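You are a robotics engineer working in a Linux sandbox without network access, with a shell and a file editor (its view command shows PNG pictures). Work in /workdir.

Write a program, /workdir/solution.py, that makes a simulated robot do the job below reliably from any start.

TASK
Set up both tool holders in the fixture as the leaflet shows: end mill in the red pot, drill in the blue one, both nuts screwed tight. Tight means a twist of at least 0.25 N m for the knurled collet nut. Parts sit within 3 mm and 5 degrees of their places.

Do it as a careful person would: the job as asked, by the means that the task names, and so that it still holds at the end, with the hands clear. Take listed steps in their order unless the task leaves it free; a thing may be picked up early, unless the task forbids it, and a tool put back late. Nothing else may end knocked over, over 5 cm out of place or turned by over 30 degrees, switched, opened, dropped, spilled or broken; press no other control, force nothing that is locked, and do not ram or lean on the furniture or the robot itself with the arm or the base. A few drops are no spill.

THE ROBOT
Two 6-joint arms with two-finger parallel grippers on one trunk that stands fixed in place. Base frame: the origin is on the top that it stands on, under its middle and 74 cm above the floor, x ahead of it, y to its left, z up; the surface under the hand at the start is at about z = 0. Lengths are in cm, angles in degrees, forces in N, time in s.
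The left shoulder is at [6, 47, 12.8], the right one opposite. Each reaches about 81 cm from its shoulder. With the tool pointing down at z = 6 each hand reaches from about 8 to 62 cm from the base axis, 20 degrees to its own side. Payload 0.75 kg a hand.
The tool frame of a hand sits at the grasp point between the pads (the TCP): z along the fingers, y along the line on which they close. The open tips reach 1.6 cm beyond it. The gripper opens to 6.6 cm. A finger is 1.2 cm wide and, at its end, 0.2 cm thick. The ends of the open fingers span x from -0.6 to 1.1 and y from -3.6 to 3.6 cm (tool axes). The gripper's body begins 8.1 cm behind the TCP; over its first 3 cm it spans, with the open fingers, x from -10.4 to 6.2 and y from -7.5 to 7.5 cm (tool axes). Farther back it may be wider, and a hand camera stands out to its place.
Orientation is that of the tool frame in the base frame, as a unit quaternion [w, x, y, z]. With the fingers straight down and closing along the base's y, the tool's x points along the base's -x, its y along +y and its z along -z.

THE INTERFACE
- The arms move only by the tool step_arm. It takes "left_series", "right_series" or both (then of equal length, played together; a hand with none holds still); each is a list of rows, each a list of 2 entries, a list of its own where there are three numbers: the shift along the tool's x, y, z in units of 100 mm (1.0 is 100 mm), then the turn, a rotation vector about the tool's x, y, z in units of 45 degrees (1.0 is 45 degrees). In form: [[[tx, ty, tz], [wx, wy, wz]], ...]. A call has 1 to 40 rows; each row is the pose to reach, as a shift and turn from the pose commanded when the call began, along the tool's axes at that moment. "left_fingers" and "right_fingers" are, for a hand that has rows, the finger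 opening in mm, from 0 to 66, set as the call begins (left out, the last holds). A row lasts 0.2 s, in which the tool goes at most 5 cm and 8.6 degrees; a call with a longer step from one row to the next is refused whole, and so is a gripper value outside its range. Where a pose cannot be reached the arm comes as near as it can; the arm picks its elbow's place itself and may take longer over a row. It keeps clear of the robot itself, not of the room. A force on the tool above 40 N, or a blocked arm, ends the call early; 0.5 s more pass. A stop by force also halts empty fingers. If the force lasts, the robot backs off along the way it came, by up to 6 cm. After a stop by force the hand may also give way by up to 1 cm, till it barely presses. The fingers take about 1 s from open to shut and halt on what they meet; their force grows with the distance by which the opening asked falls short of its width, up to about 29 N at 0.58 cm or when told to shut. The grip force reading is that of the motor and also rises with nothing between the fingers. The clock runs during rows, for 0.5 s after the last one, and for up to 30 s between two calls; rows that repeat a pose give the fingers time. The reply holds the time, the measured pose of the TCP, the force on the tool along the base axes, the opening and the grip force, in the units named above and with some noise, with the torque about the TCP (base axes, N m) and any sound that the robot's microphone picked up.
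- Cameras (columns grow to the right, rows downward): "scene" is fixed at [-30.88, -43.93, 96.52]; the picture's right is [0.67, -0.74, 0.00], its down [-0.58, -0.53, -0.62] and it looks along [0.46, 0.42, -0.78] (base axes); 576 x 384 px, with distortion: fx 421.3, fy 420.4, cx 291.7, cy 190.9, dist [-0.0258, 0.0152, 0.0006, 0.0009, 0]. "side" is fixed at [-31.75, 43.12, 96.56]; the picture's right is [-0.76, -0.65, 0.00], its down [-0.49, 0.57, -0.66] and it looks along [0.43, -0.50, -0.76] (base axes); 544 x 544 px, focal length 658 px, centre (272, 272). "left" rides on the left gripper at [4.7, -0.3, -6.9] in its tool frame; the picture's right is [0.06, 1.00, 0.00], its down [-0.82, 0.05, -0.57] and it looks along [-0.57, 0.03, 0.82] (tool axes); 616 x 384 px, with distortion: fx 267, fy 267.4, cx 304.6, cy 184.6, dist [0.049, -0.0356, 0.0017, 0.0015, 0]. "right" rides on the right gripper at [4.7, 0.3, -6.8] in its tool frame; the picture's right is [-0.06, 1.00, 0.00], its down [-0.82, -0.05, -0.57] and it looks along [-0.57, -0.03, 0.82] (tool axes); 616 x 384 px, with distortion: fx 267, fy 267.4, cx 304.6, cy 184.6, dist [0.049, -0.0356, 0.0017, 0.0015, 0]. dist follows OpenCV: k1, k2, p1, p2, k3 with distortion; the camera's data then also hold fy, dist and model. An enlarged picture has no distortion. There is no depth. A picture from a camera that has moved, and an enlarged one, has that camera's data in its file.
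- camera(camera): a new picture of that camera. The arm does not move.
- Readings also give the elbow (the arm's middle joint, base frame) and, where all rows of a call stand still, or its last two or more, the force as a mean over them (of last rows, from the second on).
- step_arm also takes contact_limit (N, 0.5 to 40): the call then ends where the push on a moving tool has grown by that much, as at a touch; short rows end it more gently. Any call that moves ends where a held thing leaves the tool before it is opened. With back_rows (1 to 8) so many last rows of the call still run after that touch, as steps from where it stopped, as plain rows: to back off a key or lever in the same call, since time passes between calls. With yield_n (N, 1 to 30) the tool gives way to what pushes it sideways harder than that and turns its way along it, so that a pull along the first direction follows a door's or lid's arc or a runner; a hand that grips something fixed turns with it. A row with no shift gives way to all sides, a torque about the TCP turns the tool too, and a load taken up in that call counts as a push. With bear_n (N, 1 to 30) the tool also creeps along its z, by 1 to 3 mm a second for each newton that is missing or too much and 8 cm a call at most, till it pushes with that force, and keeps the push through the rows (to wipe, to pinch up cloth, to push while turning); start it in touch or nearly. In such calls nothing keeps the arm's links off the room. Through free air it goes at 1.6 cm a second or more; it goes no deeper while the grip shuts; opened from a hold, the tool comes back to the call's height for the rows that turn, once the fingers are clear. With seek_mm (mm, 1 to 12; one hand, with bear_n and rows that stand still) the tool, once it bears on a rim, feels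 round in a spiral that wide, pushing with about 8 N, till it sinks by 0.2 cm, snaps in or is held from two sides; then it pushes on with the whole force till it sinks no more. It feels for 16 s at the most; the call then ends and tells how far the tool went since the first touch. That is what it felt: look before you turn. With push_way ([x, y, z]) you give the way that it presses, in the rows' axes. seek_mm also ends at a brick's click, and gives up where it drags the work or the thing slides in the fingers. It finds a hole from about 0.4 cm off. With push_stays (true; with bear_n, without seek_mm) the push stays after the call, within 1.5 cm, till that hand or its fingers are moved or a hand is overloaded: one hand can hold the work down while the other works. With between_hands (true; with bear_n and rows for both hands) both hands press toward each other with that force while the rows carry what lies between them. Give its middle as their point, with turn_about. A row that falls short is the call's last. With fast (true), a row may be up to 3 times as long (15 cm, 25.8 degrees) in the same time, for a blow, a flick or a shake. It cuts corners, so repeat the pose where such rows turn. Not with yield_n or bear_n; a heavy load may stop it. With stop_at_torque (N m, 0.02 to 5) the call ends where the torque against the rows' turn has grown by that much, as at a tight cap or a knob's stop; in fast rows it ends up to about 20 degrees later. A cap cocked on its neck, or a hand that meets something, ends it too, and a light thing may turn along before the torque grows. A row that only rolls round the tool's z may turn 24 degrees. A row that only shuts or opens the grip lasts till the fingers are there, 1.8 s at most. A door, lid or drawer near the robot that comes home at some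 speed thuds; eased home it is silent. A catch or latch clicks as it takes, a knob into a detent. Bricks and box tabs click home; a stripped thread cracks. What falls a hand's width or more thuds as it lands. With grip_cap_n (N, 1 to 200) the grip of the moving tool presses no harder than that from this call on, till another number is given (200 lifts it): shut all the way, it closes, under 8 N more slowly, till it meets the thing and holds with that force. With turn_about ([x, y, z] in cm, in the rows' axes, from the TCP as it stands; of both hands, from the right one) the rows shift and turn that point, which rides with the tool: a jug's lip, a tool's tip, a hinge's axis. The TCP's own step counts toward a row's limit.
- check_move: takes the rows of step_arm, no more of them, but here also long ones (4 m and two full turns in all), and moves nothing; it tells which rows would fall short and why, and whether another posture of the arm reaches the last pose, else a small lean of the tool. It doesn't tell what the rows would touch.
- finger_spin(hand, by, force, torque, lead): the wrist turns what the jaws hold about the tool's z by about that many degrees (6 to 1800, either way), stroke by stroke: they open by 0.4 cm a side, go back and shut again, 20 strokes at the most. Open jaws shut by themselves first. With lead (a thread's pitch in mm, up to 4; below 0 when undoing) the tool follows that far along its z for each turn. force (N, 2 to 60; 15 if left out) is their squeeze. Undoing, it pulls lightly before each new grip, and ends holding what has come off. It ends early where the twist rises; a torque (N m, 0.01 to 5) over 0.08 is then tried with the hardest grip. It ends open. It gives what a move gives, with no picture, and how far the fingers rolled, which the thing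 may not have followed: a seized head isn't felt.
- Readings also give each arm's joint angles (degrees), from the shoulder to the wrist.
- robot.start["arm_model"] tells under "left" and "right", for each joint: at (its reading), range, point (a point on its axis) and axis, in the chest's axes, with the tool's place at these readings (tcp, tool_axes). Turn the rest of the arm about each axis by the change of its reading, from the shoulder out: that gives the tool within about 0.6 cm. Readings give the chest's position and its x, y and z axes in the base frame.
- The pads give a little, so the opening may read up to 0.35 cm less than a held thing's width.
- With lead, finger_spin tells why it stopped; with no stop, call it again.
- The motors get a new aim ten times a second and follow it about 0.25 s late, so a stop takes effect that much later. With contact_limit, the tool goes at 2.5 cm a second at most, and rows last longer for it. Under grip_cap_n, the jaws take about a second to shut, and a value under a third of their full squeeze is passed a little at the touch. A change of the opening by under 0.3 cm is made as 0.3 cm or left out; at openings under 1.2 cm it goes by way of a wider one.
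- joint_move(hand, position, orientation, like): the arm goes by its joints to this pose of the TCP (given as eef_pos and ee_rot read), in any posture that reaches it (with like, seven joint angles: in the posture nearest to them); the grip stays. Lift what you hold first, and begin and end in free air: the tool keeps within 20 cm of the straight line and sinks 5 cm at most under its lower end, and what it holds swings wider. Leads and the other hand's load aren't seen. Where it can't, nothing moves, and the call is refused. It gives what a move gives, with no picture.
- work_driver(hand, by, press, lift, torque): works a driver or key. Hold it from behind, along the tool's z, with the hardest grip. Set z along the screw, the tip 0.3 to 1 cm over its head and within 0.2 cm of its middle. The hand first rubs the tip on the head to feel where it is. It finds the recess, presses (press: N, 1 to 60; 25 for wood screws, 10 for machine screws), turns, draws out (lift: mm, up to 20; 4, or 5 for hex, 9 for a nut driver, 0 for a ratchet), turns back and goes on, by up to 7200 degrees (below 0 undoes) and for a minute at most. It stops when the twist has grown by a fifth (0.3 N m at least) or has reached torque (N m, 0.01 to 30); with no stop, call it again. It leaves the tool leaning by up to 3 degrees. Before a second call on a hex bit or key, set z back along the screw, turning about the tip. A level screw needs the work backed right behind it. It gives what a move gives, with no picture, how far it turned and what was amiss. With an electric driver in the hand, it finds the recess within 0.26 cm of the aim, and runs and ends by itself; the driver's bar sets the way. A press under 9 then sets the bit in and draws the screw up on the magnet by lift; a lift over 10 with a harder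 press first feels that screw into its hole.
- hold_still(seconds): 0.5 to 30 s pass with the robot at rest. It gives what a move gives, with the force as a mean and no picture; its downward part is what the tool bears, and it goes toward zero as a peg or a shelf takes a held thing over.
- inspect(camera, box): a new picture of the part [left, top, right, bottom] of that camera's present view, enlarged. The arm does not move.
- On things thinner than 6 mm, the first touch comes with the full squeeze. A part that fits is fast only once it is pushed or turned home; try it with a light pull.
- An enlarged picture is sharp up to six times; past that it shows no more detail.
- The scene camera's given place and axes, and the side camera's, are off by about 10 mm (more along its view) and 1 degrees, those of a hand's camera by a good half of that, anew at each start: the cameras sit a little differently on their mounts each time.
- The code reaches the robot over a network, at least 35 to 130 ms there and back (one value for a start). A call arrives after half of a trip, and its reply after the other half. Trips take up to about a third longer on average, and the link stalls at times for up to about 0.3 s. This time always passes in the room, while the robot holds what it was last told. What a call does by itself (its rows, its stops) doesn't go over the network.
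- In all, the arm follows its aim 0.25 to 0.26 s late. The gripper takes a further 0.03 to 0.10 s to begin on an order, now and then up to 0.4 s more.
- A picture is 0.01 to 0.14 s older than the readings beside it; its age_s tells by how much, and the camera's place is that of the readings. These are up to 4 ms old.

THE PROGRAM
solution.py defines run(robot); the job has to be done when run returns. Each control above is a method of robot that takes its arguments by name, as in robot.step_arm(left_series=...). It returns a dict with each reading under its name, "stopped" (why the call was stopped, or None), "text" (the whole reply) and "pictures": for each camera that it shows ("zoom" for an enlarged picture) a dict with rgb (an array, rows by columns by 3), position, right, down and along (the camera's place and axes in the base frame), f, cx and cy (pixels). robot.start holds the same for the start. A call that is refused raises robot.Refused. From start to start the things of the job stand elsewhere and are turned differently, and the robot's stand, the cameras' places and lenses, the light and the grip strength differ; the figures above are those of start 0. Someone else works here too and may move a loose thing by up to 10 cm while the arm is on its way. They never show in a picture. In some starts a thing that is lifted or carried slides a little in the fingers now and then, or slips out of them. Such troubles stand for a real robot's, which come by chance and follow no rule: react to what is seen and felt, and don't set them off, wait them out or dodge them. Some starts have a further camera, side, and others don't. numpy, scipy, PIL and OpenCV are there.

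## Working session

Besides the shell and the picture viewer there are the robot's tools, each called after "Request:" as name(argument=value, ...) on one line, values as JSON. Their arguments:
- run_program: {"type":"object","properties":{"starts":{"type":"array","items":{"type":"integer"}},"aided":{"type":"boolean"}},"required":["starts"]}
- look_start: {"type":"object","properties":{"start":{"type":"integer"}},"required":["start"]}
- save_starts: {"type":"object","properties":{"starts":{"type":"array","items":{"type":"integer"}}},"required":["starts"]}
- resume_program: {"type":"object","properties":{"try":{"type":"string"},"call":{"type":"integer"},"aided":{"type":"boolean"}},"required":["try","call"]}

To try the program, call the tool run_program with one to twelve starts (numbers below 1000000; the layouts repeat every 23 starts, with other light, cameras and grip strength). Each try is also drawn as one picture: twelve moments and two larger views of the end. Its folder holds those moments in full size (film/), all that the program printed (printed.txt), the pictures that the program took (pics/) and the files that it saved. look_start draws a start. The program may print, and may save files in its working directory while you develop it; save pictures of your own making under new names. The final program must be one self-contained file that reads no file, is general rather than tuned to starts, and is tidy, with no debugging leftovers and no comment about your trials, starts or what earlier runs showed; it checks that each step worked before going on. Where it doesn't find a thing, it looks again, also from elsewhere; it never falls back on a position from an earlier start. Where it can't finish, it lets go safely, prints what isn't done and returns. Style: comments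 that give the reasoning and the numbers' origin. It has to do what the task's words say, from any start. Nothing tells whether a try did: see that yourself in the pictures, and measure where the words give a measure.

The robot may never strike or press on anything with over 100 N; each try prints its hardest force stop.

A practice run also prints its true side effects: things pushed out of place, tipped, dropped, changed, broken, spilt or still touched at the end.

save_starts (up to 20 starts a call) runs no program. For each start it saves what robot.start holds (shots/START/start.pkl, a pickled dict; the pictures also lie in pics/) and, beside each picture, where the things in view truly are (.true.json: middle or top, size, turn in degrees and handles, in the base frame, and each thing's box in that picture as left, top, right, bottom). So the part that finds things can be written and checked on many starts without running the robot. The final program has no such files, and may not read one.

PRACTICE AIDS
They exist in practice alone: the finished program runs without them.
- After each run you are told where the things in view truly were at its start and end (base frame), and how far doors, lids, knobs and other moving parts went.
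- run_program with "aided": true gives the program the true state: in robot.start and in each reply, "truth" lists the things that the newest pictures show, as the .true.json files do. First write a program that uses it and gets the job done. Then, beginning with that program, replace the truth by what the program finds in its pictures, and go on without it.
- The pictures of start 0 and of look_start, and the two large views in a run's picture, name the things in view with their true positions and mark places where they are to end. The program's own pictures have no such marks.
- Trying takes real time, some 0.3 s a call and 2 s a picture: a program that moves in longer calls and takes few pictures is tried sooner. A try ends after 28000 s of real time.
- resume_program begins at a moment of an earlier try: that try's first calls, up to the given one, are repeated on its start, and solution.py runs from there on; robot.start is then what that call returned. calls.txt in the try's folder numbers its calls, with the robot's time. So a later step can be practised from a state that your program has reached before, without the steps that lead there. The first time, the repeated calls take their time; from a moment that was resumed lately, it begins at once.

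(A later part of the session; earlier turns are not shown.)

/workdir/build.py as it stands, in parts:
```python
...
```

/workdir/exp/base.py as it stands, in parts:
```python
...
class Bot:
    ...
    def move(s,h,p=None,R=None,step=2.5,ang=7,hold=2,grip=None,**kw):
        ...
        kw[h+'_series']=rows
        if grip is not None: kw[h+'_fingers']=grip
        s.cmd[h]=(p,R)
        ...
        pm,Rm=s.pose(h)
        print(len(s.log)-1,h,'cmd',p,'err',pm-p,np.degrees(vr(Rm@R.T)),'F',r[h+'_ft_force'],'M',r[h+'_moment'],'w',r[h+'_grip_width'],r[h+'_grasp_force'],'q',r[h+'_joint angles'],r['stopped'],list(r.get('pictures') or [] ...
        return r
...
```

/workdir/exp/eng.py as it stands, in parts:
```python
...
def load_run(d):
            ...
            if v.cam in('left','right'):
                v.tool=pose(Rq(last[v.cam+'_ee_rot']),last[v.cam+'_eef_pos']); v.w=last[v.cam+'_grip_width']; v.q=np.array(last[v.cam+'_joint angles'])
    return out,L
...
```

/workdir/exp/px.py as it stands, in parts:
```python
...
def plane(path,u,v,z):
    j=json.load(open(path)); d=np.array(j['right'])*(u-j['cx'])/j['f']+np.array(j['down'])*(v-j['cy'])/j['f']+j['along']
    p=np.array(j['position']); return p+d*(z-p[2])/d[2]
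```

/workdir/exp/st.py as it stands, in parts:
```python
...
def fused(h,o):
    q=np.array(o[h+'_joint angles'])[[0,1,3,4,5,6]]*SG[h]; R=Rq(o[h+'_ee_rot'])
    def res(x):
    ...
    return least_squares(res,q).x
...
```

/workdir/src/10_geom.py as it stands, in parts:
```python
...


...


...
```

View /workdir/v/a.png

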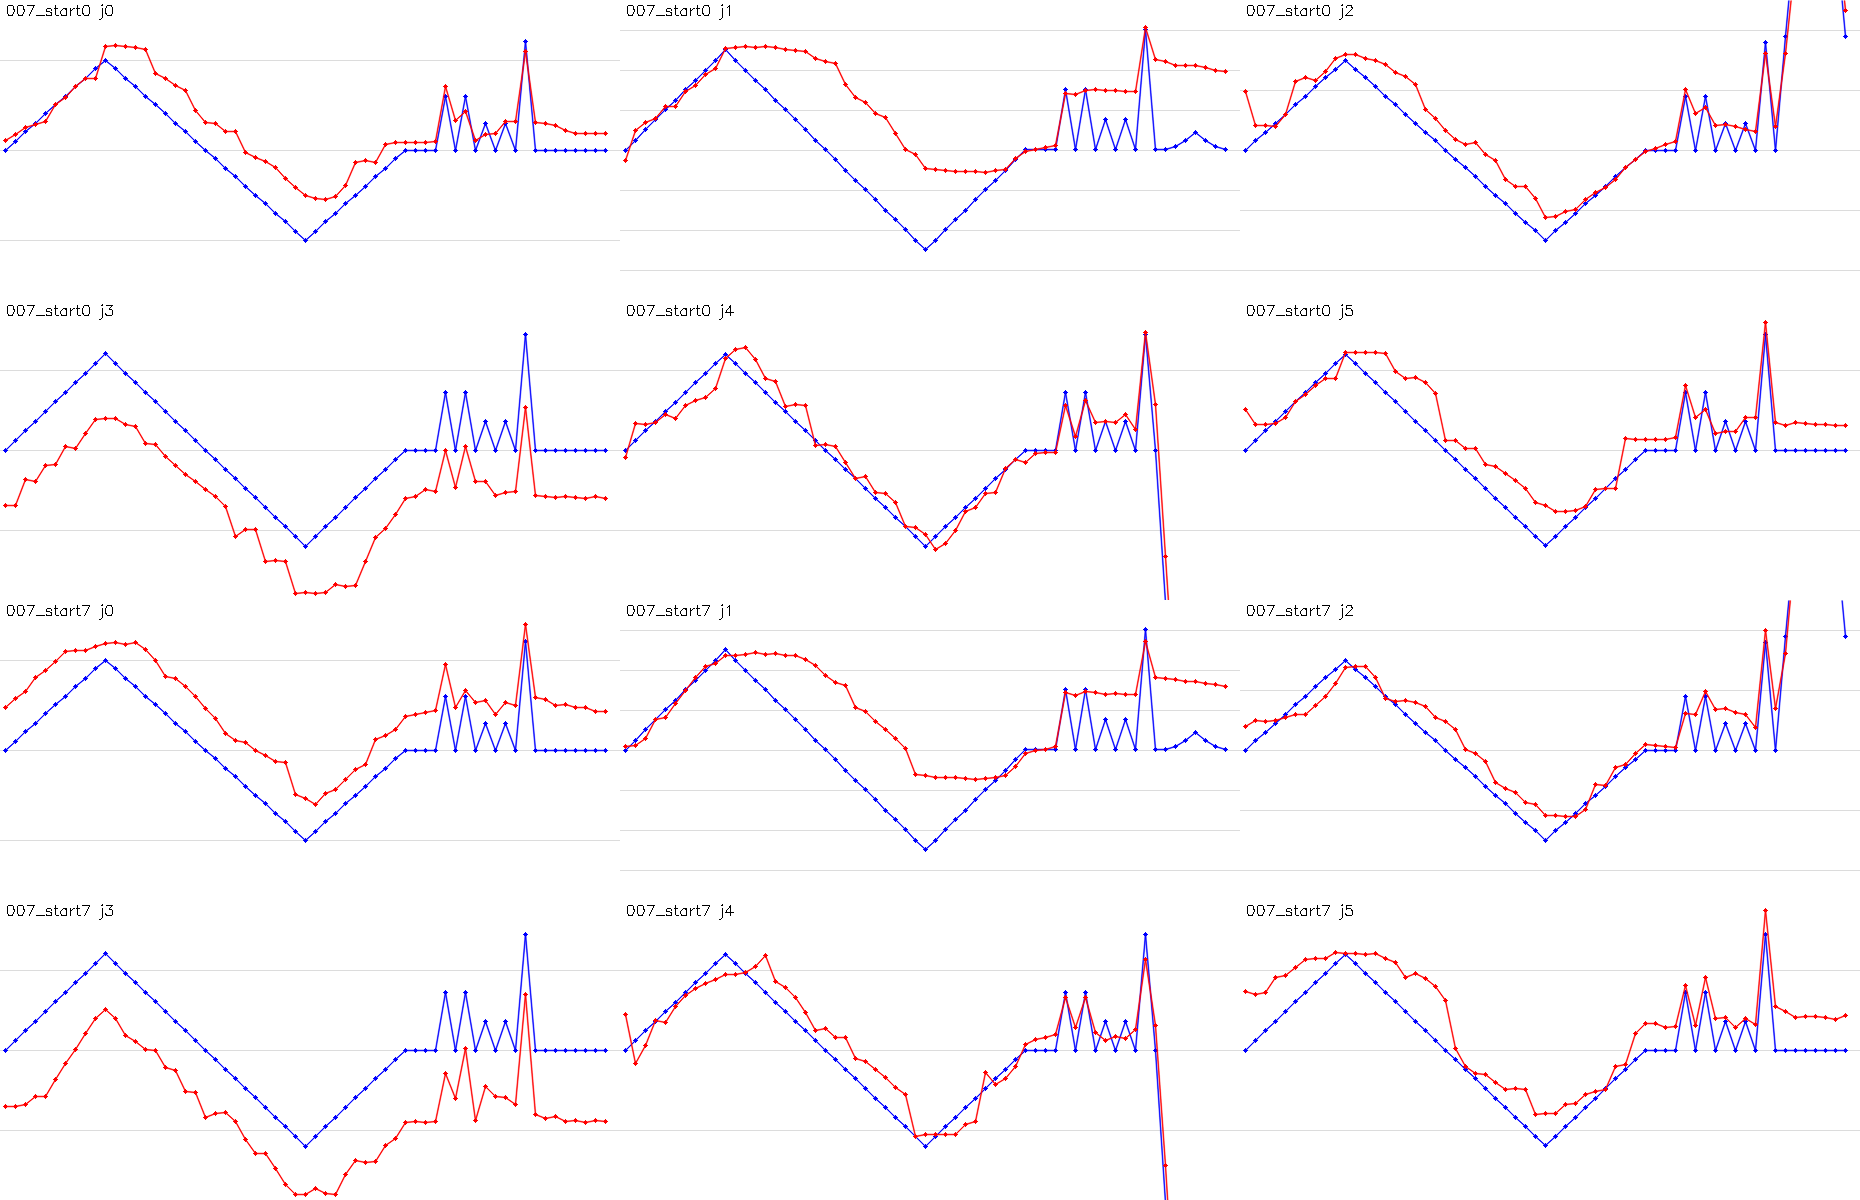

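View /workdir/v/b.png

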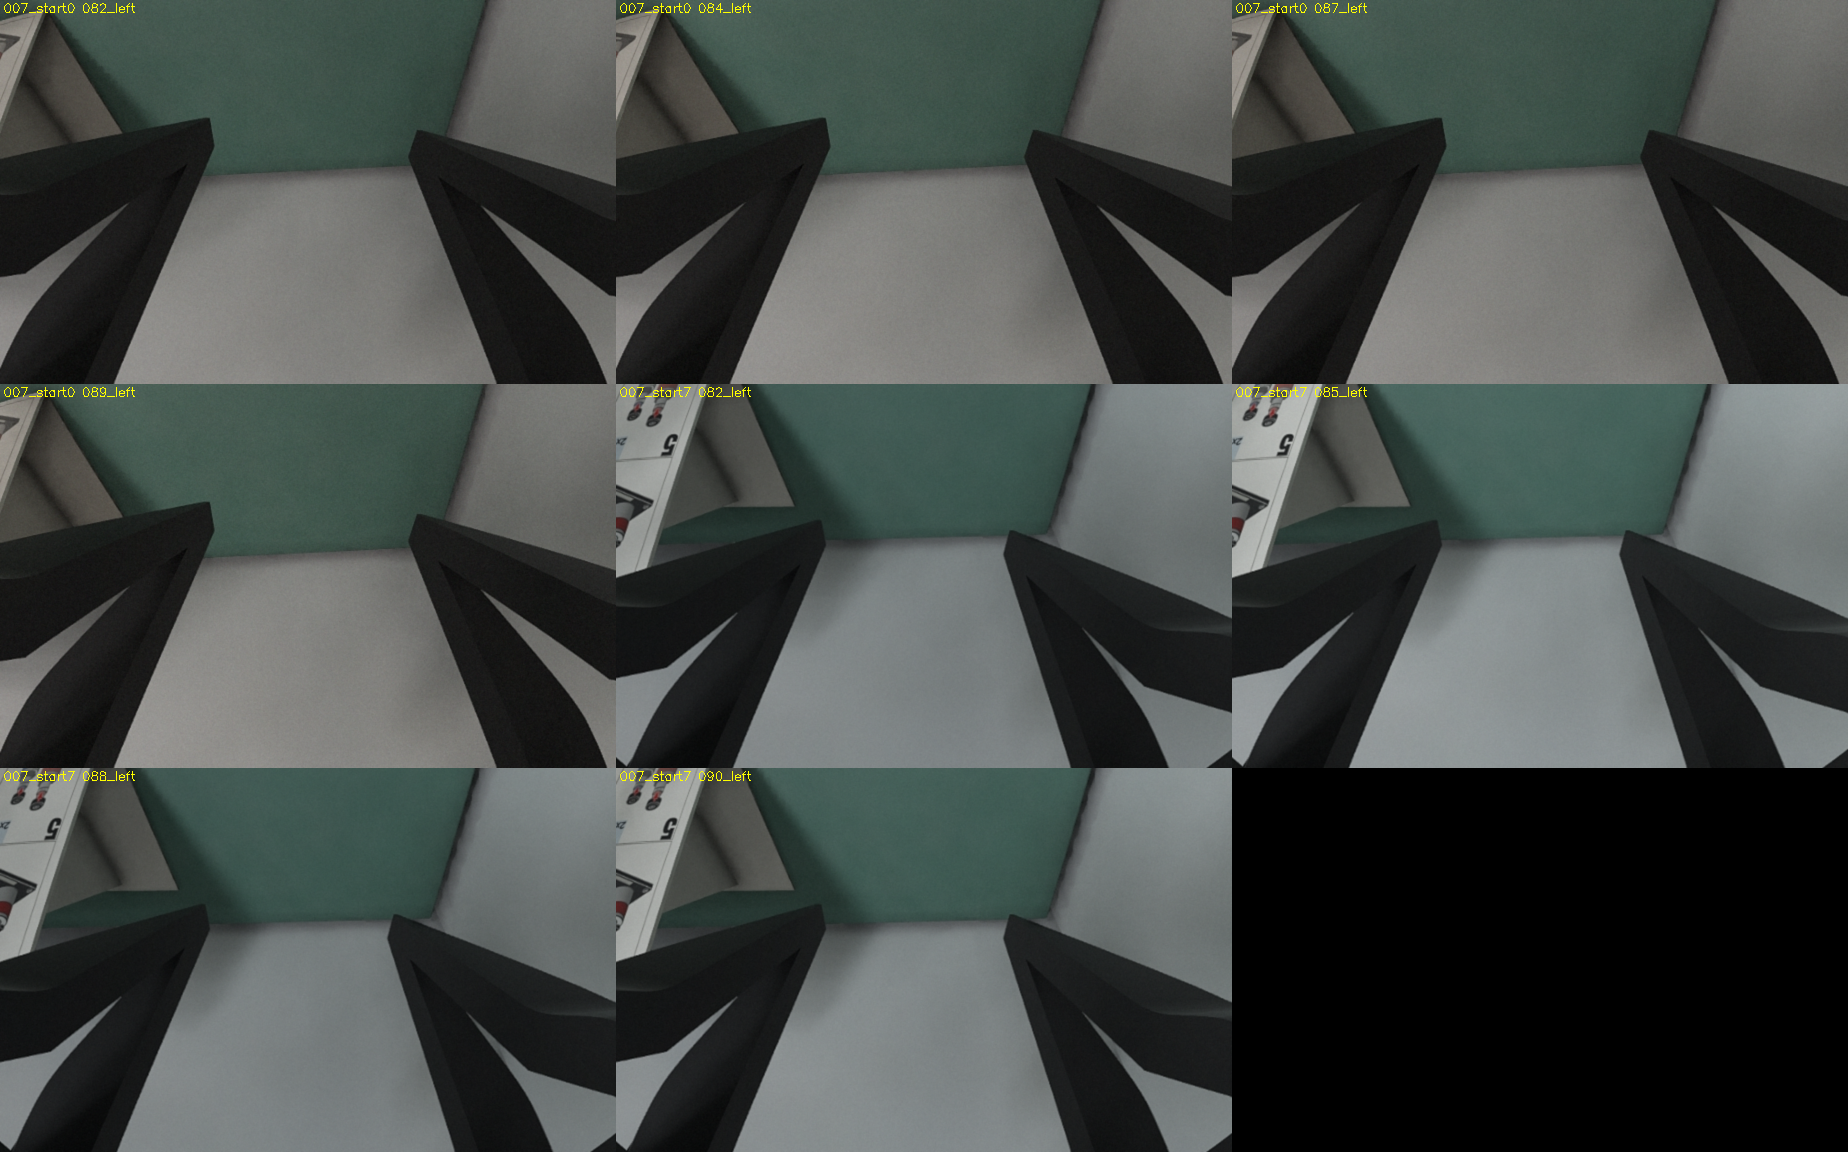

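```bash
cd /workdir
cat > src/25_shapes.py <<'E'
# ---------------------------------------------------------------------------------------------
# The things of the job. Sizes were measured by fitting these solids to close-up pictures.
# A turned part has its z along its axis, with z = 0 at the end that goes down.
# ---------------------------------------------------------------------------------------------

POT_X = {'red': -4.5, 'blue': 4.5}


def make_fixture(top=8.8, radius=3.11, chamfer=0.15, bore=1.6, band0=5.14, band1=7.94, key0=1.8,
                 key1=2.87, key=0.7, key_top=9.65, plate=1.19, lip=1.72):
    pieces = [block('black', (-10, 10), (-5.5, 5.5), (0, plate)),
              block('paper', (-3.23, 3.23), (-5.07, -3.73), (plate - 0.004, plate + 0.004))]
    for colour, x in POT_X.items():
        pieces += [Drum('steel', (plate, radius), (band0, radius), x),
                   Drum(colour, (band0, radius), (band1, radius), x, rims=(False, True)),
                   Drum('steel', (band1, radius), (top - chamfer, radius), x, rims=(False, True)),
                   Drum('steel', (top - chamfer, radius), (top, radius - chamfer), x, rims=(False, True)),
                   mouth('other', top, lip, x=x)]
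        pieces += [block('black', (x + s * key0, x + s * key1), (-key, key), (top, key_top))
                   for s in (1, -1)]
    return Solid(pieces, 0.6)


def make_holder(h0=0.25, h1=0.5, hr=0.55, nr=0.35, c0=1.8, c1=2.3, cr=0.82, r0=0.88, r1=1.59,
                f0=7.3, f1=9.3, fr=2.3, v0=8.0, v1=8.7, nose=1.58, t0=11.6, tr=1.58, bore=1.3,
                sw=0.8, sd=1.63, e=0.1, top=12.9):
    pieces = lathe('black', [(0, hr - h0), (h0, hr), (h1, hr), (h1 + hr - nr, nr), (c0, nr), (c0, cr), (c1, cr)])
    pieces += [Drum('steel', (c1, r0), (f0, r1)), Drum('black', (f0, sd), (f1, sd), rims=(False, False))]
    for s in (1, -1):
        cut = (0, s, 0, sw)
        pieces += [Drum('black', (f0, fr), (v0, fr), cut=cut), Drum('black', (v1, fr), (f1, fr), cut=cut),
                   Drum('black', (v0, 1.95), (v1, 1.95), cut=cut, rims=(False, False))]
    pieces += lathe('steel', [(f1, nose), (t0, nose), (top - e, tr), (top, tr - e)]) + [mouth('other', top, bore)]
    return Solid(pieces, 0.3)


def make_collet(colour, hole, r0=0.9, b0=2.3, b1=2.9, r1=1.2, br=1.15, c0=3.0, cr=1.2, tr=1.0, top=3.4):
    return Solid([Drum('steel', (0, r0), (b0, r1)), Drum(colour, (b0, br), (b1, br)),
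                  Drum('steel', (b1, cr), (top, tr)), mouth('other', top, hole), mouth('other', 0, hole)], 0.15)


def make_cutter(paint, r, shank=4.5, top=8.3):
    return Solid([Drum('steel', (0, r), (shank, r)), Drum(paint, (shank, r), (top, r))], 0.15)


def make_nut(r=2.05, c=2.0, tr=1.75, hole=0.95, top=2.4, bore=1.6):
    return Solid(lathe('black', [(0, r), (c, r), (top, tr)]) + [mouth('other', top, hole), mouth('other', 0, bore)], 0.2)


def make_stand(plate=1.2, y=4.25, r=2.4, bore=1.7, top=8.7):
    pieces = [block('cream', (-4.5, 4.5), (-8.5, 8.5), (0, plate))]
    for s in (1, -1):
        pieces += [Drum('cream', (plate, r), (top, r), y=s * y), mouth('other', top, bore, y=s * y)]
    return Solid(pieces, 0.6)


def make_board(top=2.2, x=6.75, y=9.5):
    return Solid([block('cream', (-x, x), (-y, y), (0, top))], 0.6)


def make_leaflet(front=-9.65, ridge=3.5, top=26.5, back=9.65, w=21, t=0.2, joint=0.75):
    face = [(x, y + d, z) for x in (-w, w) for y, z in ((front, 0), (ridge, top)) for d in (0, t)]
    prop = [(x, y - d, z) for x in (-w, w) for y, z in ((back, 0), (front + t * 2 + (ridge - front) * joint, top * joint)) for d in (0, t)]
    return Solid([Hull('paper', face), Hull('paper', prop)], 1.5)


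FIXTURE, HOLDER, NUT = make_fixture(), make_holder(), make_nut()
STAND, BOARD, LEAFLET = make_stand(), make_board(), make_leaflet()
COLLETS = {'red': make_collet('red', 0.6), 'blue': make_collet('blue', 0.4)}
CUTTERS = {'red': make_cutter('violet', 0.6), 'blue': make_cutter('gold', 0.4)}

TABLE = Thing(Solid([block('table', (-22, 58), (-65, 58), (-5, 0))]))
# What is fixed round the robot: the two walls, the lamp on the left one, the mast between the
# arms and the arms' own feet. All as seen by the fixed cameras, rounded outward.
ROOM = [Thing(Solid([piece])) for piece in (
    block('other', (-60, 70), (56.5, 70), (0, 100)),
    block('other', (56.5, 70), (-100, 70), (0, 100)),
    block('other', (-14, 0), (50, 58), (40, 100)),
    Drum('steel', (0, 4.7), (5, 4.7)),
    Drum('other', (5, 4.2), (11, 3.2)),
    Hull('other', np.vstack([grid((-3.2, 1.8), (-2.3, 2.3), (9,)), grid((-19, -13), (-3, 3), (57,))])),
    block('other', (-20, -1), (-9, 9), (58, 78)))]
FEET = [Thing(Solid([Drum('black', (0, 10.3), (1, 10.3)), Drum('black', (1, 6.5), (10, 6.5)),
                     block('black', (-21, -6), (-5.5, 5.5), (0, 5.5))]), pose((6, y, 0)))
        for y in (47, -47)]


def finger_corners(back):
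    """Cross-section of the +y finger, that far behind its tip, for a shut gripper."""
    return grid((-0.1 - 0.364 * back, 0.9 + 0.196 * back), (0.101 * back, 0.169 + 0.445 * back), (1.6 - back,))


def make_fingers(opening):
    corners = np.vstack([finger_corners(0), finger_corners(8)]) + (0, opening / 2, 0)
    flare = grid((-1, 2.6), (0.6, 6), (-2.8, -6)) + (0, opening / 2, 0)
    return Solid([Hull('black', c * (1, s, 1)) for s in (1, -1) for c in (corners, flare)])


class FingerEdges:
    """The finger edges that the hand's camera sees sharply, for finding where the camera sits."""
    middle = np.zeros(3)

    def __init__(self, opening):
        tip = finger_corners(0)
        lines = [(tip[0], tip[2]), (tip[0], finger_corners(5)[0]), (tip[3], finger_corners(2.5)[3])]
        self.rows = np.vstack([line_points(*((np.array(ends) + (0, opening / 2, 0)) * (1, s, 1)), 0.15)
                               for ends in lines for s in (1, -1)])

    def outline(self, eye):
        return self.rows
E
cat > src/30_vision.py <<'E'
# ---------------------------------------------------------------------------------------------
# Seeing: colours say roughly where a solid is, edges say exactly where.
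# ---------------------------------------------------------------------------------------------

def colour_features(rgb):
    """log(red/green), log(blue/green) and log brightness, at half size to calm the grain."""
    log = np.log(cv2.pyrDown(rgb.astype(np.float32)) + 4)
    return np.dstack([log[..., 0] - log[..., 1], log[..., 2] - log[..., 1], log.mean(-1)])


def table_colour(rgb):
    """Features of the table top, which is the commonest greenish colour."""
    features = colour_features(rgb).reshape(-1, 3)
    green = features[(features[:, 0] < -0.12) & (features[:, 1] < 0.15)]
    return np.median(green if len(green) else features, 0)


class View:
    """A picture from a hand's camera, made free of distortion."""

    def __init__(self, picture, arm):
        self.arm, self.q, self.opening, self.load = arm, arm.q, arm.opening, arm.load
        self.f, self.centre = picture['f'], np.array([picture['cx'], picture['cy']])
        self.rgb = np.ascontiguousarray(picture['rgb'])
        if picture.get('dist') is not None:
            lens, ideal = [np.array([[self.f, 0, self.centre[0]], [0, fy, self.centre[1]], [0, 0, 1]])
                           for fy in (picture['fy'], self.f)]
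            self.rgb = cv2.undistort(self.rgb, lens, np.array(picture['dist'], float), None, ideal)
        self.smooth = cv2.GaussianBlur(self.rgb.astype(np.float32), (0, 0), 0.8)
        self.size = np.array(self.rgb.shape[1::-1])
        # An edge has to stand well clear of this camera's grain (grey levels per pixel).
        slope = np.linalg.norm(self.smooth[:, 2:] - self.smooth[:, :-2], axis=2) / 2
        self.faint = max(2.0, 3 * np.median(slope))
        self.place()

    def place(self):
        """Take the camera's pose from the arm's present calibration."""
        self.tool = self.arm.tool_at(self.q, self.load)
        self.T = self.tool @ self.arm.mount
        self.eye = self.T[:3, 3]

    def project(self, points):
        """Pixels of points given in the camera's frame."""
        return self.f * points[..., :2] / np.maximum(points[..., 2:], 1e-3) + self.centre

    def cells(self, points):
        """Row and column of points in the half-size maps, and which lie in the picture."""
        uv = self.project(points)
        inside = ((uv > 3) & (uv < self.size - 4)).all(-1)
        cell = (np.where(inside[..., None], uv, 0) / 2 + 0.5).astype(int)
        return cell[..., 1], cell[..., 0], inside

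    @cached_property
    def rays(self):
        vu = grid(np.arange(0, self.size[1], 2), np.arange(0, self.size[0], 2))
        return unit(np.c_[(vu[:, ::-1] - self.centre) / self.f, np.ones(len(vu))])

    def as_map(self, values):
        return values.reshape((self.size[::-1] + 1) // 2)

    @cached_property
    def cover(self):
        """Distance to the hand's own fingers in each cell, their outline widened by 4 px."""
        mount = self.arm.mount
        depth = make_fingers(self.opening).cast(mount[:3, 3], rotate(mount, self.rays))[0]
        return cv2.erode(self.as_map(np.minimum(depth, 1e3)).astype(np.float32), np.ones((5, 5)))

    def shows(self, points):
        """Which points (camera frame) are in the picture and not behind a finger."""
        row, column, inside = self.cells(points)
        return inside & (np.linalg.norm(points, axis=-1) < self.cover[row, column])

    @cached_property
    def likeness(self):
        """Log likelihood of each paint in each cell; a twentieth of the cells may be anything."""
        features = colour_features(self.rgb) - self.arm.table_colour
        maps = np.array([np.exp(-0.5 * (((features - mean) / spread) ** 2).sum(-1)) / np.prod(spread)
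                         for mean, spread in PAINTS.values()])
        return np.log(maps + 0.05 * maps[PAINT['other']] + 0.05).astype(np.float32)

    def expect(self, known):
        """Work out how much better each paint explains each cell than the known things do."""
        rays = rotate(self.T, self.rays)
        depth, paint = np.full(len(rays), 1e3), np.full(len(rays), PAINT['other'])
        for thing in known:
            hit, colour = thing.cast(self.eye, rays)
            paint = np.where(hit < depth, colour, paint)
            depth = np.minimum(hit, depth)
        paint = self.as_map(paint)
        # A cell counts as explained by whatever is expected within one cell of it.
        explained = np.full(paint.shape, -9, np.float32)
        for index in np.unique(paint):
            near = cv2.dilate((paint == index).astype(np.uint8), np.ones((3, 3))) > 0
            explained = np.where(near, np.maximum(explained, self.likeness[index]), explained)
        self.evidence = np.clip(self.likeness - explained, -3, 3) / 3
        self.depth = np.minimum(self.as_map(depth) + 0.2, self.cover)

    @cached_property
    def edge_distance(self):
        """For 8 edge directions, the distance in px from each cell to the nearest such edge."""
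        gx, gy = (cv2.Sobel(self.smooth, cv2.CV_32F, *order) / 8 for order in ((1, 0), (0, 1)))
        channel = (gx * gx + gy * gy).argmax(-1)[..., None]
        gx, gy = (np.take_along_axis(g, channel, -1)[..., 0] for g in (gx, gy))
        edge = cv2.Canny((gx * 40).astype(np.int16), (gy * 40).astype(np.int16),
                         25 * self.faint, 50 * self.faint, L2gradient=True) > 0
        sector = np.arctan2(gx, -gy) / np.pi * 8
        masks = [~(edge & (np.abs(wrap(sector - k, 8)) < 0.85)) for k in range(8)]
        return np.array([cv2.distanceTransform(mask.astype(np.uint8), cv2.DIST_L2, 3)
                         for mask in masks]).clip(0, 30).astype(np.float16)

    def rate(self, solid, poses, reach=None):
        """How well the solid fits here at each pose, from -1 to 1: by colour, and by edges
        within reach px if that is given. What is hidden or out of the picture counts 0."""
        local = inverse(self.T) @ poses
        bearing = ((inverse(local)[:, :3, 3] - solid.middle) @ BEARINGS.T).argmax(1)
        points, paints, edges, area = (part[bearing] for part in solid.glimpses)
        points = place(local, points)
        row, column, seen = self.cells(points)
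        seen &= np.linalg.norm(points, axis=-1) < self.depth[row, column]
        score = (self.evidence[paints, row, column] * seen).mean(1) * area
        if reach is None:
            return score
        points = place(local, edges[..., :3])
        row, column, seen = self.cells(points)
        seen &= np.linalg.norm(points, axis=-1) < self.depth[row, column] + 0.2
        uv = self.project(points)
        along = self.project(points + 0.01 * rotate(local, edges[..., 3:])) - uv
        sector = np.round(heading(along) / np.pi * 8).astype(int) % 8
        uv = np.where(seen[..., None], uv + 0.5, 0).astype(int)
        near = 1 - np.minimum(self.edge_distance[sector, uv[..., 1], uv[..., 0]] / reach, 1)
        return (score + 2 * ((near - 0.25) * seen).mean(1)) / 2

    def edge_offsets(self, uv, normals, reach):
        """Distance along each normal to the likeliest edge within reach px, nan for none."""
        steps = np.arange(-reach - 1, reach + 1.01, 0.5)
        lines = uv[:, None] + normals[:, None] * steps[:, None]
        aside = normals[:, None, ::-1] * (1.5, -1.5)
        profile = sum(cv2.remap(self.smooth, (lines + k * aside).astype(np.float32), None,
                                cv2.INTER_LINEAR, borderMode=cv2.BORDER_REPLICATE)
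                      for k in (-1, 0, 1)) / 3
        slope = np.linalg.norm(profile[:, 2:] - profile[:, :-2], axis=2)
        before, here, after = slope[:, :-2], slope[:, 1:-1], slope[:, 2:]
        peak = (here >= before) & (here > after) & (here > self.faint)
        merit = peak * np.minimum(here, 20) * np.exp(-0.5 * (steps[2:-2] / (0.6 * reach)) ** 2)
        best = np.arange(len(uv)), merit.argmax(1)
        bend = np.minimum(before + after - 2 * here, -1e-6)[best]
        offset = steps[2:-2][best[1]] + 0.25 * (before - after)[best] / bend
        return np.where(merit[best] > 0, offset, np.nan)

    def edge_errors(self, solid, T, others, reach):
        """For the solid's visible edge points: px to the picture's edges, and how these change
        with a twist of the solid about its middle, along the world's axes."""
        rows = solid.outline(place(inverse(T), self.eye))
        world = place(T, rows[:, :3])
        local = place(inverse(self.T), world)
        seen = self.shows(local) if others is not None else self.cells(local)[2]
        for thing in others or ():
            seen[seen] = ~thing.hides(self.eye, world[seen])
        if not seen.any():
            return np.zeros(0), np.zeros((0, 6))
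        world, local = world[seen], local[seen]
        uv = self.project(local)
        along = unit(self.project(local + 0.01 * rotate(inverse(self.T) @ T, rows[seen, 3:])) - uv)
        normals = along[:, ::-1] * (1, -1)
        slope = np.c_[normals, -(normals * local[:, :2]).sum(1) / local[:, 2]] * self.f / local[:, 2:]
        slope = rotate(self.T, slope)
        lever = world - place(T, solid.middle)
        return self.edge_offsets(uv, normals, reach), np.c_[slope, np.cross(lever, slope)]


def nudged(solid, T, x):
    """The pose T after the twists x about the solid's middle, along the world's axes."""
    middle = pose(place(T, solid.middle))
    return middle @ twist(x) @ inverse(middle) @ T


def rate(solid, poses, views, reach=None):
    return sum(view.rate(solid, poses, reach) for view in views)


def polish(solid, poses, views, spread):
    """The best pose near the given ones, by random trials that close in on it round by round."""
    for reach, scale, keep in ((10, 1, 12), (7, 0.5, 8), (5, 0.25, 5), (4, 0.12, 3), (3, 0.06, 1)):
        parents = poses[RNG.integers(len(poses), size=400)]
        steps = RNG.normal(size=(400, 6)) * spread * scale
        poses = np.concatenate([poses, nudged(solid, parents, steps)])
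        scores = rate(solid, poses, views, reach)
        poses = poses[np.argsort(-scores)[:keep]]
    return poses[0], scores.max()


class Fit:
    """A solid's pose fitted to edges. spread is how far it may be from the guess (a twist).

    support is the share of its visible edge points that lie within a pixel of a picture's edge,
    count their number, and weight the inverse covariance of the twist that the edges give."""

    def __init__(self, solid, guess, views, others, spread, reaches=(5, 4, 3, 2, 2)):
        prior = np.diag(1 / np.square(spread))
        self.T, moved = guess, np.zeros(6)
        for reach in reaches:
            errors, slopes = map(np.concatenate, zip(
                *[view.edge_errors(solid, self.T, others, reach) for view in views]))
            found = np.isfinite(errors)
            errors, slopes, step = errors[found], slopes[found], np.zeros(6)
            for _ in range(4):
                # Cauchy weights, as some matches are wrong. Neighbours err alike, so one point
                # is trusted to 1 px only, though it is found to about a quarter of that.
                trust = 1 / (1 + ((errors - slopes @ step) / (0.25 * reach)) ** 2)
                self.weight = slopes.T @ (trust[:, None] * slopes)
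                step = np.linalg.solve(self.weight + prior, slopes.T @ (trust * errors) - prior @ moved)
            self.T, moved = nudged(solid, self.T, step), moved + step
        self.count = len(found)
        self.support = (np.abs(errors - slopes @ step) < 1).sum() / max(self.count, 1)
E
cat > src/40_arm.py <<'E'
# ---------------------------------------------------------------------------------------------
# The arms. Lengths, ranges and joint order are those of robot.start["arm_model"].
# Joints: waist, shoulder, elbow, forearm roll, wrist pitch, wrist roll.
# ---------------------------------------------------------------------------------------------

UPPER_ARM, FOREARM, HAND = np.array([5.955, 0, 30]), 30.0, 20.0
JOINT_AXES = (2, 1, 1, 2, 1, 2)
LINKS = pose([(0, 0, 0), (0, 0, 0), UPPER_ARM, (0, 0, FOREARM), (0, 0, 0), (0, 0, 0)])
# The ranges, less 4 degrees so that an aim may lead the joint.
LOWEST = np.array([-171, -100, 6, -171, -101, -171]) * DEG
HIGHEST = np.array([171, 66, 174, 171, 122, 171]) * DEG
WIDE_OPEN = 6.6


def link_frames(q):
    """The frames of the six links and of the tool, seen from the shoulder."""
    frames, T = [], np.eye(4)
    for j, axis in enumerate(JOINT_AXES):
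        a, b = (axis + 1) % 3, (axis + 2) % 3
        link = np.tile(LINKS[j], q.shape[:-1] + (1, 1))
        link[..., a, a] = link[..., b, b] = np.cos(q[..., j])
        link[..., b, a] = np.sin(q[..., j])
        link[..., a, b] = -link[..., b, a]
        T = T @ link
        frames.append(T)
    return np.stack(frames + [T @ pose(HAND * Z)], -3)


def joint_angles(T):
    """Joints for tool poses seen from the shoulder, elbow up and wrist bent down; nan if too far."""
    wrist = T[..., :3, 3] - HAND * T[..., :3, 2]
    out, far = np.hypot(wrist[..., 0], wrist[..., 1]), np.linalg.norm(wrist, axis=-1)
    length, bend = np.linalg.norm(UPPER_ARM), np.arctan2(UPPER_ARM[0], UPPER_ARM[2])
    cosine = (far ** 2 + length ** 2 - FOREARM ** 2) / (2 * far * length)
    upper = np.arctan2(out, wrist[..., 2]) - np.arccos(np.clip(cosine, -1, 1))
    fore = np.arctan2(out - length * np.sin(upper), wrist[..., 2] - length * np.cos(upper))
    M = inverse(spin(Z, heading(wrist)) @ spin(Y, fore)) @ T
    q = np.stack([heading(wrist), upper - bend, fore - upper + bend, heading(M[..., :2, 2]),
                  np.arccos(np.clip(M[..., 2, 2], -1, 1)), np.arctan2(M[..., 2, 1], -M[..., 2, 0])], -1)
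    return np.where(np.abs(cosine)[..., None] < 1, q, np.nan)


def jacobian(frames):
    """Twist of the tool (shift of the TCP, turn) per radian of each joint, one joint a row."""
    axes = np.stack([frames[..., j, :3, axis] for j, axis in enumerate(JOINT_AXES)], -2)
    return np.concatenate([np.cross(axes, frames[..., 6:, :3, 3] - frames[..., :6, :3, 3]), axes], -1)


def gravity_torques(q, load):
    """N m on each joint. Link masses (kg) are rough; the calibration scales what they cause."""
    frames = link_frames(q)
    axes, torques = jacobian(frames)[..., 3:], 0
    for link, middle, mass in ((1, (3, 0, 21), 0.8), (2, (0, 0, 16), 0.75), (5, (-1, 0, 10), 0.8),
                               (5, (0, 0, HAND), load)):
        lever = place(frames[..., link, :, :], middle)[..., None, :] - frames[..., :6, :3, 3]
        torques = torques + (np.cross(lever, -0.098 * mass * Z) * axes).sum(-1) * (np.arange(6) <= link)
    return torques


def balls(points, radius):
    points = np.asarray(points, float).reshape(-1, 3)
    return np.c_[points, np.full(len(points), radius)]


@lru_cache(maxsize=32)
def body_balls(opening):
    """Balls (x, y, z, radius) that cover the upper arm, the forearm and the hand, by frame."""
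    upper = np.vstack([balls(grid((0,), (0,), (14, 18, 22, 26)), 2.2),
                       balls(grid((0, 3, 6), (-1.8, 1.8), (30,)), 2.2)])
    fore = balls(grid((0,), (0,), np.linspace(2, 30, 8)), 4)
    fingers = []
    for back in (0, 0.4, 0.8, 1.3, 1.9, 2.6, 3.4, 4.3, 5.3, 6.4, 7.5, 8.7):
        low, high = finger_corners(back)[[0, 3]]
        counts = np.ceil((high - low)[:2] / (0.5 + 0.15 * back)).astype(int) + 1
        section = grid(*map(np.linspace, low[:2], high[:2], counts), low[2:])
        fingers.append(section[((section == low) | (section == high))[:, :2].any(1)])
    fingers = np.vstack(fingers) + (0, opening / 2, 0)
    # The body is the box that the robot's description gives, with the wrist motor behind it.
    body = grid(np.linspace(-9.2, 5, 9), np.linspace(-6.3, 6.3, 8), (-9.3, -11.5))
    hand = [balls([fingers, fingers * (1, -1, 1)], 0), balls(body, 1.2),
            balls(grid((-4, 0), (-2, 2), (-15, -19)), 4)]
    return {1: upper, 2: fore, 6: np.vstack(hand)}


class Arm:
    """One arm: what it reads, where it truly is, and how to make it go where it should.

    q always means joint readings. The readings are off by degrees, so true poses come from a
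    model with joint offsets, give under load, and shifts of the foot and of the camera, which is
    fitted anew whenever the hand's camera sees the fixture."""

    # Expected sizes of the model's terms: offsets, give per N m, foot twist, camera twist.
    SPREAD = np.r_[[4 * DEG] * 6, np.array([0.01, 0.15, 0.2, 1, 1, 0.01]) * DEG,
                   [0.8] * 3, [0.7 * DEG] * 3, [0.04] * 3, [0.2 * DEG] * 3]

    def __init__(self, robot, side):
        self.robot, self.side = robot, side
        self.sign = 1 if side == 'left' else -1
        self.shoulder = pose((6, 47 * self.sign, 12.8))
        self.terms, self.sightings, self.load = np.zeros(24), [], 0.0
        self.read(robot.start)
        self.aim, self.way, self.trim = self.q, np.ones(6), np.zeros((2, 6))
        picture = robot.start['pictures'][side]
        camera = pose(picture['position'], Rotation.from_matrix(
            np.array([picture[axis] for axis in ('right', 'down', 'along')]).T).as_rotvec())
        self.seat = self.mount = inverse(self.nominal(self.q)) @ camera
        self.table_colour = table_colour(picture['rgb'])

    def nominal(self, q):
        return self.shoulder @ link_frames(q)[..., 6, :, :]

    def read(self, reply):
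        """Take the readings. Joints and tool pose are both rounded, so they are averaged."""
        self.reply = reply
        q = np.delete(reply[self.side + '_joint angles'], 2) * DEG
        q *= np.where([1, 0, 0, 1, 0, 1], -self.sign, 1)
        frames = self.shoulder @ link_frames(q)
        turn = Rotation.from_quat(np.roll(reply[self.side + '_ee_rot'], -1))
        miss = np.r_[reply[self.side + '_eef_pos'] - frames[6, :3, 3],
                     (turn * Rotation.from_matrix(frames[6, :3, :3]).inv()).as_rotvec()]
        scale = 0.03 * DEG / np.r_[[0.01] * 3, [0.04 * DEG] * 3]
        J = jacobian(frames) * scale
        self.q = q + np.linalg.solve(J @ J.T + np.eye(6), J @ (miss * scale))
        self.opening = reply[self.side + '_grip_width']
        self.squeeze = reply[self.side + '_grasp_force']

    # -- where the arm truly is ---------------------------------------------------------------

    def frames_at(self, q, load, terms=None):
        terms = self.terms if terms is None else terms
        true = q + terms[..., :6] + terms[..., 6:12] * gravity_torques(q, load)
        return (self.shoulder @ twist(terms[..., 12:18]))[..., None, :, :] @ link_frames(true)

    def tool_at(self, q, load):
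        return self.frames_at(q, load)[..., 6, :, :]

    @property
    def tool(self):
        return self.tool_at(self.q, self.load)

    def solve(self, T):
        """The readings at which the tool truly is at T; nan where it cannot get there."""
        true = joint_angles(inverse(self.shoulder @ twist(self.terms[12:18])) @ T)
        q = true - self.terms[:6]
        for _ in range(2):
            q = true - self.terms[:6] - self.terms[6:12] * gravity_torques(q, self.load)
        # A nearly straight wrist would make the two roll joints whirl, so that is ruled out too.
        good = ((q > LOWEST) & (q < HIGHEST)).all(-1) & (q[..., 4] > 14 * DEG)
        return np.where(good[..., None], q, np.nan)

    def look(self, box=None):
        if box is None:
            reply = self.robot.camera(camera=self.side)
        else:
            reply = self.robot.inspect(camera=self.side, box=box)
        self.read(reply)
        return View(reply['pictures'][self.side if box is None else 'zoom'], self)

    def find_mount(self, view):
        """Find where the camera sits on the hand, from the fingers in its picture."""
        edges, best = FingerEdges(view.opening), None
        # The mount is off by up to 1.5 cm, or 50 px, so the fit begins from the best of many shifts.
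        shifts = grid(*[np.linspace(-1.6, 1.6, 17)] * 3)
        local = place(inverse(self.mount) @ pose(shifts), edges.rows[::3, :3])
        uv = view.project(local)
        along = view.project(local + 0.01 * rotate(inverse(self.mount), edges.rows[::3, 3:])) - uv
        u, v = np.moveaxis(np.clip(uv + 0.5, 0, view.size - 1).astype(int), -1, 0)
        distance = view.edge_distance[np.round(heading(along) / np.pi * 8).astype(int) % 8, v, u]
        for shift in shifts[np.argsort(np.minimum(distance, 8).mean(1, dtype=float))[:6]]:
            fit = Fit(edges, view.tool @ pose(shift), [view], None, [0.5] * 3 + [0.4 * DEG] * 3,
                      reaches=(8, 5, 3, 2, 2))
            best = fit if best is None or fit.support > best.support else best
        if best.support > 0.7:
            self.seat = self.mount = inverse(best.T) @ view.T
            view.place()
        return best.support > 0.7

    def calibrate(self, fixture, free=False):
        """Fit the model to all sightings of the fixture, and with free also its place on the table.

        The model misses by about 0.5 mm and 0.15 degrees, but alike at like postures; so the
        newest sighting is trusted most, and the model is exact where the hand is now."""
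        q, load, seen, covariance = map(np.array, zip(*self.sightings))
        apart = np.minimum(np.abs(q - q[-1]).max(1) / (20 * DEG), 1)
        apart[:-1] = np.maximum(apart[:-1], 0.4)
        miss = (0.1 + apart)[:, None] * np.r_[[0.05] * 3, [0.15 * DEG] * 3]
        whiten = np.linalg.inv(np.linalg.cholesky(covariance + miss[..., None] ** 2 * np.eye(6)))
        spread = np.r_[self.SPREAD, np.array([10, 10, 1]) * (1 if free else 1e-6)]
        x = np.r_[self.terms, 0, 0, 0] / spread

        def unpack(x):
            terms = x * spread
            return terms[..., :24], fixture.T @ pose(terms[..., 24:] * (1, 1, 0), terms[..., 24:] * Z)

        for _ in range(4):
            terms, stands = unpack((x + 1e-4 * np.vstack([np.zeros(27), np.eye(27)]))[:, None])
            cameras = self.frames_at(q, load, terms)[..., 6, :, :] @ self.seat @ twist(terms[..., 18:])
            errors = (whiten @ untwist(inverse(cameras) @ stands @ inverse(seen))[..., None])[..., 0]
            errors = errors / np.sqrt(1 + (errors[0] ** 2).sum(1) / 25)[:, None]
            J = (errors[1:] - errors[0]).reshape(27, -1) / 1e-4
            x = x - np.linalg.solve(J @ J.T + np.eye(27), J @ errors[0].ravel() + x)
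        self.terms, fixture.T = unpack(x)
        self.mount = self.seat @ twist(self.terms[18:])

    def add_sighting(self, view, fit):
        """Note the fixture's pose in the camera's frame, with the covariance of a twist there."""
        lever = place(inverse(view.T), place(fit.T, FIXTURE.middle))
        R = view.T[:3, :3].T
        A = np.block([[R, np.cross(lever, R.T).T], [np.zeros((3, 3)), R]])
        covariance = A @ np.linalg.inv(fit.weight + np.eye(6) * 1e-2) @ A.T
        self.sightings.append((view.q, view.load, inverse(view.T) @ fit.T, covariance))

    # -- moving -------------------------------------------------------------------------------

    def lead(self, q, way):
        """How far the aims must lead the joints to drag them to q, each going its way (+1, -1).

        Measured with small steps: the soft servos sag with the torque on them, and friction,
        which grows with that torque, holds a joint till the aim is some tenths of a degree away."""
        torque = gravity_torques(q, self.load)
        sag = -torque * (0, 0.17, 0.08, 0, 0, 0) + np.array([0.45, 0, 0, -0.9, 0, 0.35]) * self.sign
        band = np.array([0.17, 0.35, 0.1, 0.08, 0.1, 0.22]) + np.abs(torque) * (0, 0.11, 0.07, 0, 0, 0)
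        return (sag + way * band) * DEG + np.where(way > 0, self.trim[0], self.trim[1])

    def send(self, aims, opening=None, **options):
        """Play joint aims as rows. True unless the robot stopped early."""
        for first in range(0, len(aims), 40):
            chunk = aims[first:first + 40]
            steps = untwist(inverse(self.nominal(self.aim)) @ self.nominal(chunk))
            rows = (steps / np.repeat([10, 45 * DEG], 3)).reshape(-1, 2, 3).tolist()
            options[self.side + '_series'] = rows
            if opening is not None:
                options[self.side + '_fingers'] = float(np.clip(opening, 0, WIDE_OPEN) * 10)
            self.read(self.robot.step_arm(**options))
            if self.reply['stopped']:
                self.aim = self.q
                return False
            self.aim = chunk[-1]
        return True

    def follow(self, path, speed=20.0, free=True, **options):
        """Go through the joint waypoints at up to speed cm/s. After a move through free air,
        what the joints fall short by corrects the leads."""
        path, aims = np.vstack([self.q, path]), [self.aim]
        moved = np.zeros(6, bool)
        for a, b in zip(path, path[1:]):
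            moving = np.abs(b - a) > 0.02 * DEG
            self.way, moved = np.where(moving, np.sign(b - a), self.way), moved | moving
            leg = np.linspace(a, b, 2 + int(np.abs(b - a).max() / (2 * DEG)))
            aims += list(np.where(moved, leg + self.lead(leg, self.way), self.aim))
        aims = np.array(aims)
        poses = self.nominal(aims)
        steps = untwist(inverse(poses[:-1]) @ poses[1:])
        # A row lasts 0.2 s and may turn 8.6 degrees; slow moves turn more slowly too.
        cost = np.maximum(np.linalg.norm(steps[:, :3], axis=1) / (0.2 * speed),
                          np.linalg.norm(steps[:, 3:], axis=1) / (min(7.5, 1.5 + 0.5 * speed) * DEG))
        cost = np.r_[0, np.cumsum(cost + 1e-9)]
        # Easing in and out keeps the soft arm and what hangs in the fingers from swinging.
        count = int(np.ceil(cost[-1])) + 2
        pace = np.minimum(np.minimum(np.arange(count), np.arange(count)[::-1]) + 1, 3) / 3
        times = np.r_[np.cumsum(pace) / pace.sum(), 1] * cost[-1]
        done = self.send(np.array([np.interp(times, cost, joint) for joint in aims.T]).T, **options)
        if done and free:
            short = np.clip(path[-1] - self.q, -DEG, DEG) * moved
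            self.trim += short * np.where([self.way > 0, self.way < 0], 0.7, 0.35)
        return done

    def line(self, goal, start=None):
        """Joint waypoints along which the tool goes straight to the goal; nan where it cannot."""
        start = self.tool if start is None else start
        step = untwist(inverse(start) @ goal)
        count = 1 + int(max(np.linalg.norm(step[:3]) / 1.0, np.linalg.norm(step[3:]) / (4 * DEG)))
        return self.solve(start @ twist(np.linspace(0, 1, count + 1)[1:, None] * step))

    def fingers(self, opening, force=200):
        """Open to that many cm, or shut (0) with at most that many N."""
        return self.send(np.array([self.aim]), opening, grip_cap_n=force)

    def clearance(self, qs, things, opening=None, carried=None):
        """The least gap between arm and things at each of the postures qs.

        carried are more balls, in the tool's frame. The upper arm stands on the arm's own foot."""
        frames = self.frames_at(qs, self.load)
        body = dict(body_balls(round(self.opening if opening is None else opening, 1)))
        if carried is not None:
            body[6] = np.vstack([body[6], carried])
        points = np.concatenate([place(frames[:, link], b[:, :3]) for link, b in body.items()], 1)
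        radii = np.concatenate([b[:, 3] for b in body.values()])
        gaps = points[..., 2] - radii
        for thing in things:
            gaps = np.minimum(gaps, thing.gap(points.reshape(-1, 3)).reshape(len(qs), -1) - radii)
        return gaps.min(1)
E
python3 build.py lib && cat > dev/t0.py <<'E'
import sys,time,pickle,glob,json; sys.path[:0]=['/workdir/dev','/workdir']
from sol import *
np.set_printoptions(precision=2,suppress=True,linewidth=170)
class R: pass
for s in range(20):
    r=R(); r.start=pickle.load(open(f'shots/{s}/start.pkl','rb'))
    for side in('left','right'):
        t=time.time(); a=Arm(r,side); v=View(r.start['pictures'][side],a); m0=a.mount; ok=a.find_mount(v)
        d=untwist(inverse(m0)@a.mount); print(s,side,ok,(a.mount-m0)[:3,3],d[3:]/DEG,a.table_colour,round(v.faint,1),np.abs(a.solve(a.tool)-a.q).max().round(5),round(time.time()-t,2))
E
python3 dev/t0.py
```

```text
0 left True [-0.44 -0.22  0.31] [ 0.19  0.13 -0.05] [-0.25 -0.11  4.37] 2.2 0.0 0.13
0 right True [ 0.43 -0.45 -0.6 ] [-0.16 -0.36 -0.09] [-0.33 -0.06  4.42] 2.1 0.0 0.11
1 left True [ 0.45  0.09 -0.6 ] [0.06 0.42 0.66] [-0.25 -0.13  4.17] 2.0 0.0 0.11
1 right True [ 0.49 -0.04  0.3 ] [-0.38 -0.15 -0.14] [-0.28 -0.1   4.43] 2.0 0.0 0.11
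2 left True [-0.15  0.2  -0.21] [-0.09 -0.06 -0.24] [-0.22 -0.11  4.28] 2.0 0.0 0.11
2 right True [-0.51  0.39  0.13] [-0.18 -0.38  0.1 ] [-0.27 -0.06  4.4 ] 2.0 0.0 0.1
3 left True [ 0.63 -0.28 -0.51] [-0.25  0.6  -0.  ] [-0.27 -0.08  4.17] 2.0 0.0 0.1
3 right True [-0.36  0.44  0.76] [ 0.14 -0.1   0.07] [-0.28 -0.08  4.42] 2.0 0.0 0.1
4 left True [0.43 0.01 0.15] [ 0.18  0.47 -0.2 ] [-0.31 -0.04  4.31] 2.0 0.0 0.1
4 right True [ 0.55  0.25 -0.51] [-0.02 -0.19 -0.2 ] [-0.28 -0.05  4.44] 2.0 0.0 0.09
5 left True [-0.61  0.27 -0.06] [ 0.38 -0.15  0.05] [-0.22 -0.11  4.43] 2.0 0.0 0.08
5 right True [-0.48 -0.07 -0.5 ] [ 0.19  0.04 -0.23] [-0.27 -0.09  4.32] 2.0 0.0 0.09
6 left True [-0.24  0.46  0.17] [ 0.16  0.37 -0.68] [-0.28 -0.07  4.45] 2.0 0.0 0.1
6 right True [-0.28 -0.14  0.07] [ 0.51  0.07 -0.58] [-0.32 -0.03  4.65] 2.0 0.0 0.09
7 left True [ 0.34  0.18 -0.11] [-0.1  -0.07 -0.05] [-0.31 -0.07  4.38] 2.0 0.0 0.1
7 right True [-0.9  -0.23  1.42] [-0.41 -0.66  0.26] [-0.32 -0.06  4.34] 2.0 0.0 0.1
8 left True [ 0.6   0.17 -1.56] [-0.05  0.24  0.55] [-0.26 -0.11  4.38] 2.3 0.0 0.09
8 right True [-0.98  0.34  0.14] [ 0.33 -0.03  0.33] [-0.26 -0.1   4.51] 3.1 0.0 0.09
9 left True [ 0.31 -0.25 -0.26] [0.17 0.39 0.11] [-0.27 -0.07  4.46] 2.0 0.0 0.09
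9 right True [0.58 0.43 0.39] [-0.39 -0.1  -0.12] [-0.32 -0.04  4.42] 2.0 0.0 0.09
10 left True [-0.31 -0.29  0.68] [-0.52 -0.03  0.15] [-0.31 -0.06  4.4 ] 2.5 0.0 0.09
10 right True [ 0.31 -0.14 -0.36] [-0.21 -0.07 -0.63] [-0.35 -0.03  4.38] 2.0 0.0 0.09
11 left True [-0.13 -0.02  0.21] [-0.18  0.43  0.11] [-0.28 -0.05  4.53] 2.6 0.0 0.09
11 right True [-0.9  -0.19  1.2 ] [ 0.13 -0.15 -0.09] [-0.35  0.    4.48] 2.3 0.0 0.09
12 left True [-0.24 -0.84  0.26] [ 0.02 -0.19  0.14] [-0.3  -0.09  4.37] 2.1 0.0 0.09
12 right True [ 0.43 -0.05 -0.77] [ 0.01 -0.1   0.09] [-0.18 -0.16  4.5 ] 2.0 0.0 0.09
13 left True [ 0.23  0.24 -0.34] [ 0.33  0.53 -0.19] [-0.27 -0.11  4.3 ] 2.0 0.0 0.09
13 right True [0.31 0.97 0.17] [ 0.37  0.29 -0.31] [-0.29 -0.12  4.36] 2.3 0.0 0.09
14 left True [ 0.13  0.27 -0.57] [-0.09  0.3  -0.46] [-0.28 -0.07  4.56] 2.0 0.0 0.09
14 right True [-0.18  0.38  0.5 ] [-0.19 -0.21  0.51] [-0.28 -0.08  4.39] 2.0 0.0 0.09
15 left True [ 0.63  0.01 -0.23] [-0.12 -0.    0.17] [-0.19 -0.16  4.43] 2.0 0.0 0.09
15 right True [-0.34 -0.04  0.48] [ 0.26 -0.33  0.3 ] [-0.24 -0.11  4.53] 3.1 0.0 0.09
16 left True [ 0.49  0.25 -0.96] [-0.13  0.43 -0.23] [-0.25 -0.14  4.58] 2.9 0.0 0.09
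16 right True [0.06 0.18 0.88] [ 0.05 -0.3  -0.02] [-0.23 -0.14  4.68] 3.4 0.0 0.09
17 left True [-0.11 -0.46  0.61] [ 0.54 -0.04  0.2 ] [-0.27 -0.1   4.27] 2.0 0.0 0.09
17 right True [-0.16 -0.71  0.24] [-0.05 -0.52  0.67] [-0.26 -0.1   4.36] 2.8 0.0 0.09
18 left True [-0.18  0.13 -0.14] [ 0.2   0.13 -0.17] [-0.23 -0.11  4.48] 2.0 0.0 0.09
18 right True [ 0.79 -0.38 -0.21] [ 0.1  -0.35  0.27] [-0.23 -0.08  4.62] 2.1 0.0 0.09
19 left True [-0.3   0.06  0.31] [0.3  0.32 0.15] [-0.25 -0.06  4.46] 2.0 0.0 0.09
19 right True [0.29 0.02 0.21] [ 0.35 -0.36  0.14] [-0.31 -0.03  4.57] 2.0 0.0 0.1
```

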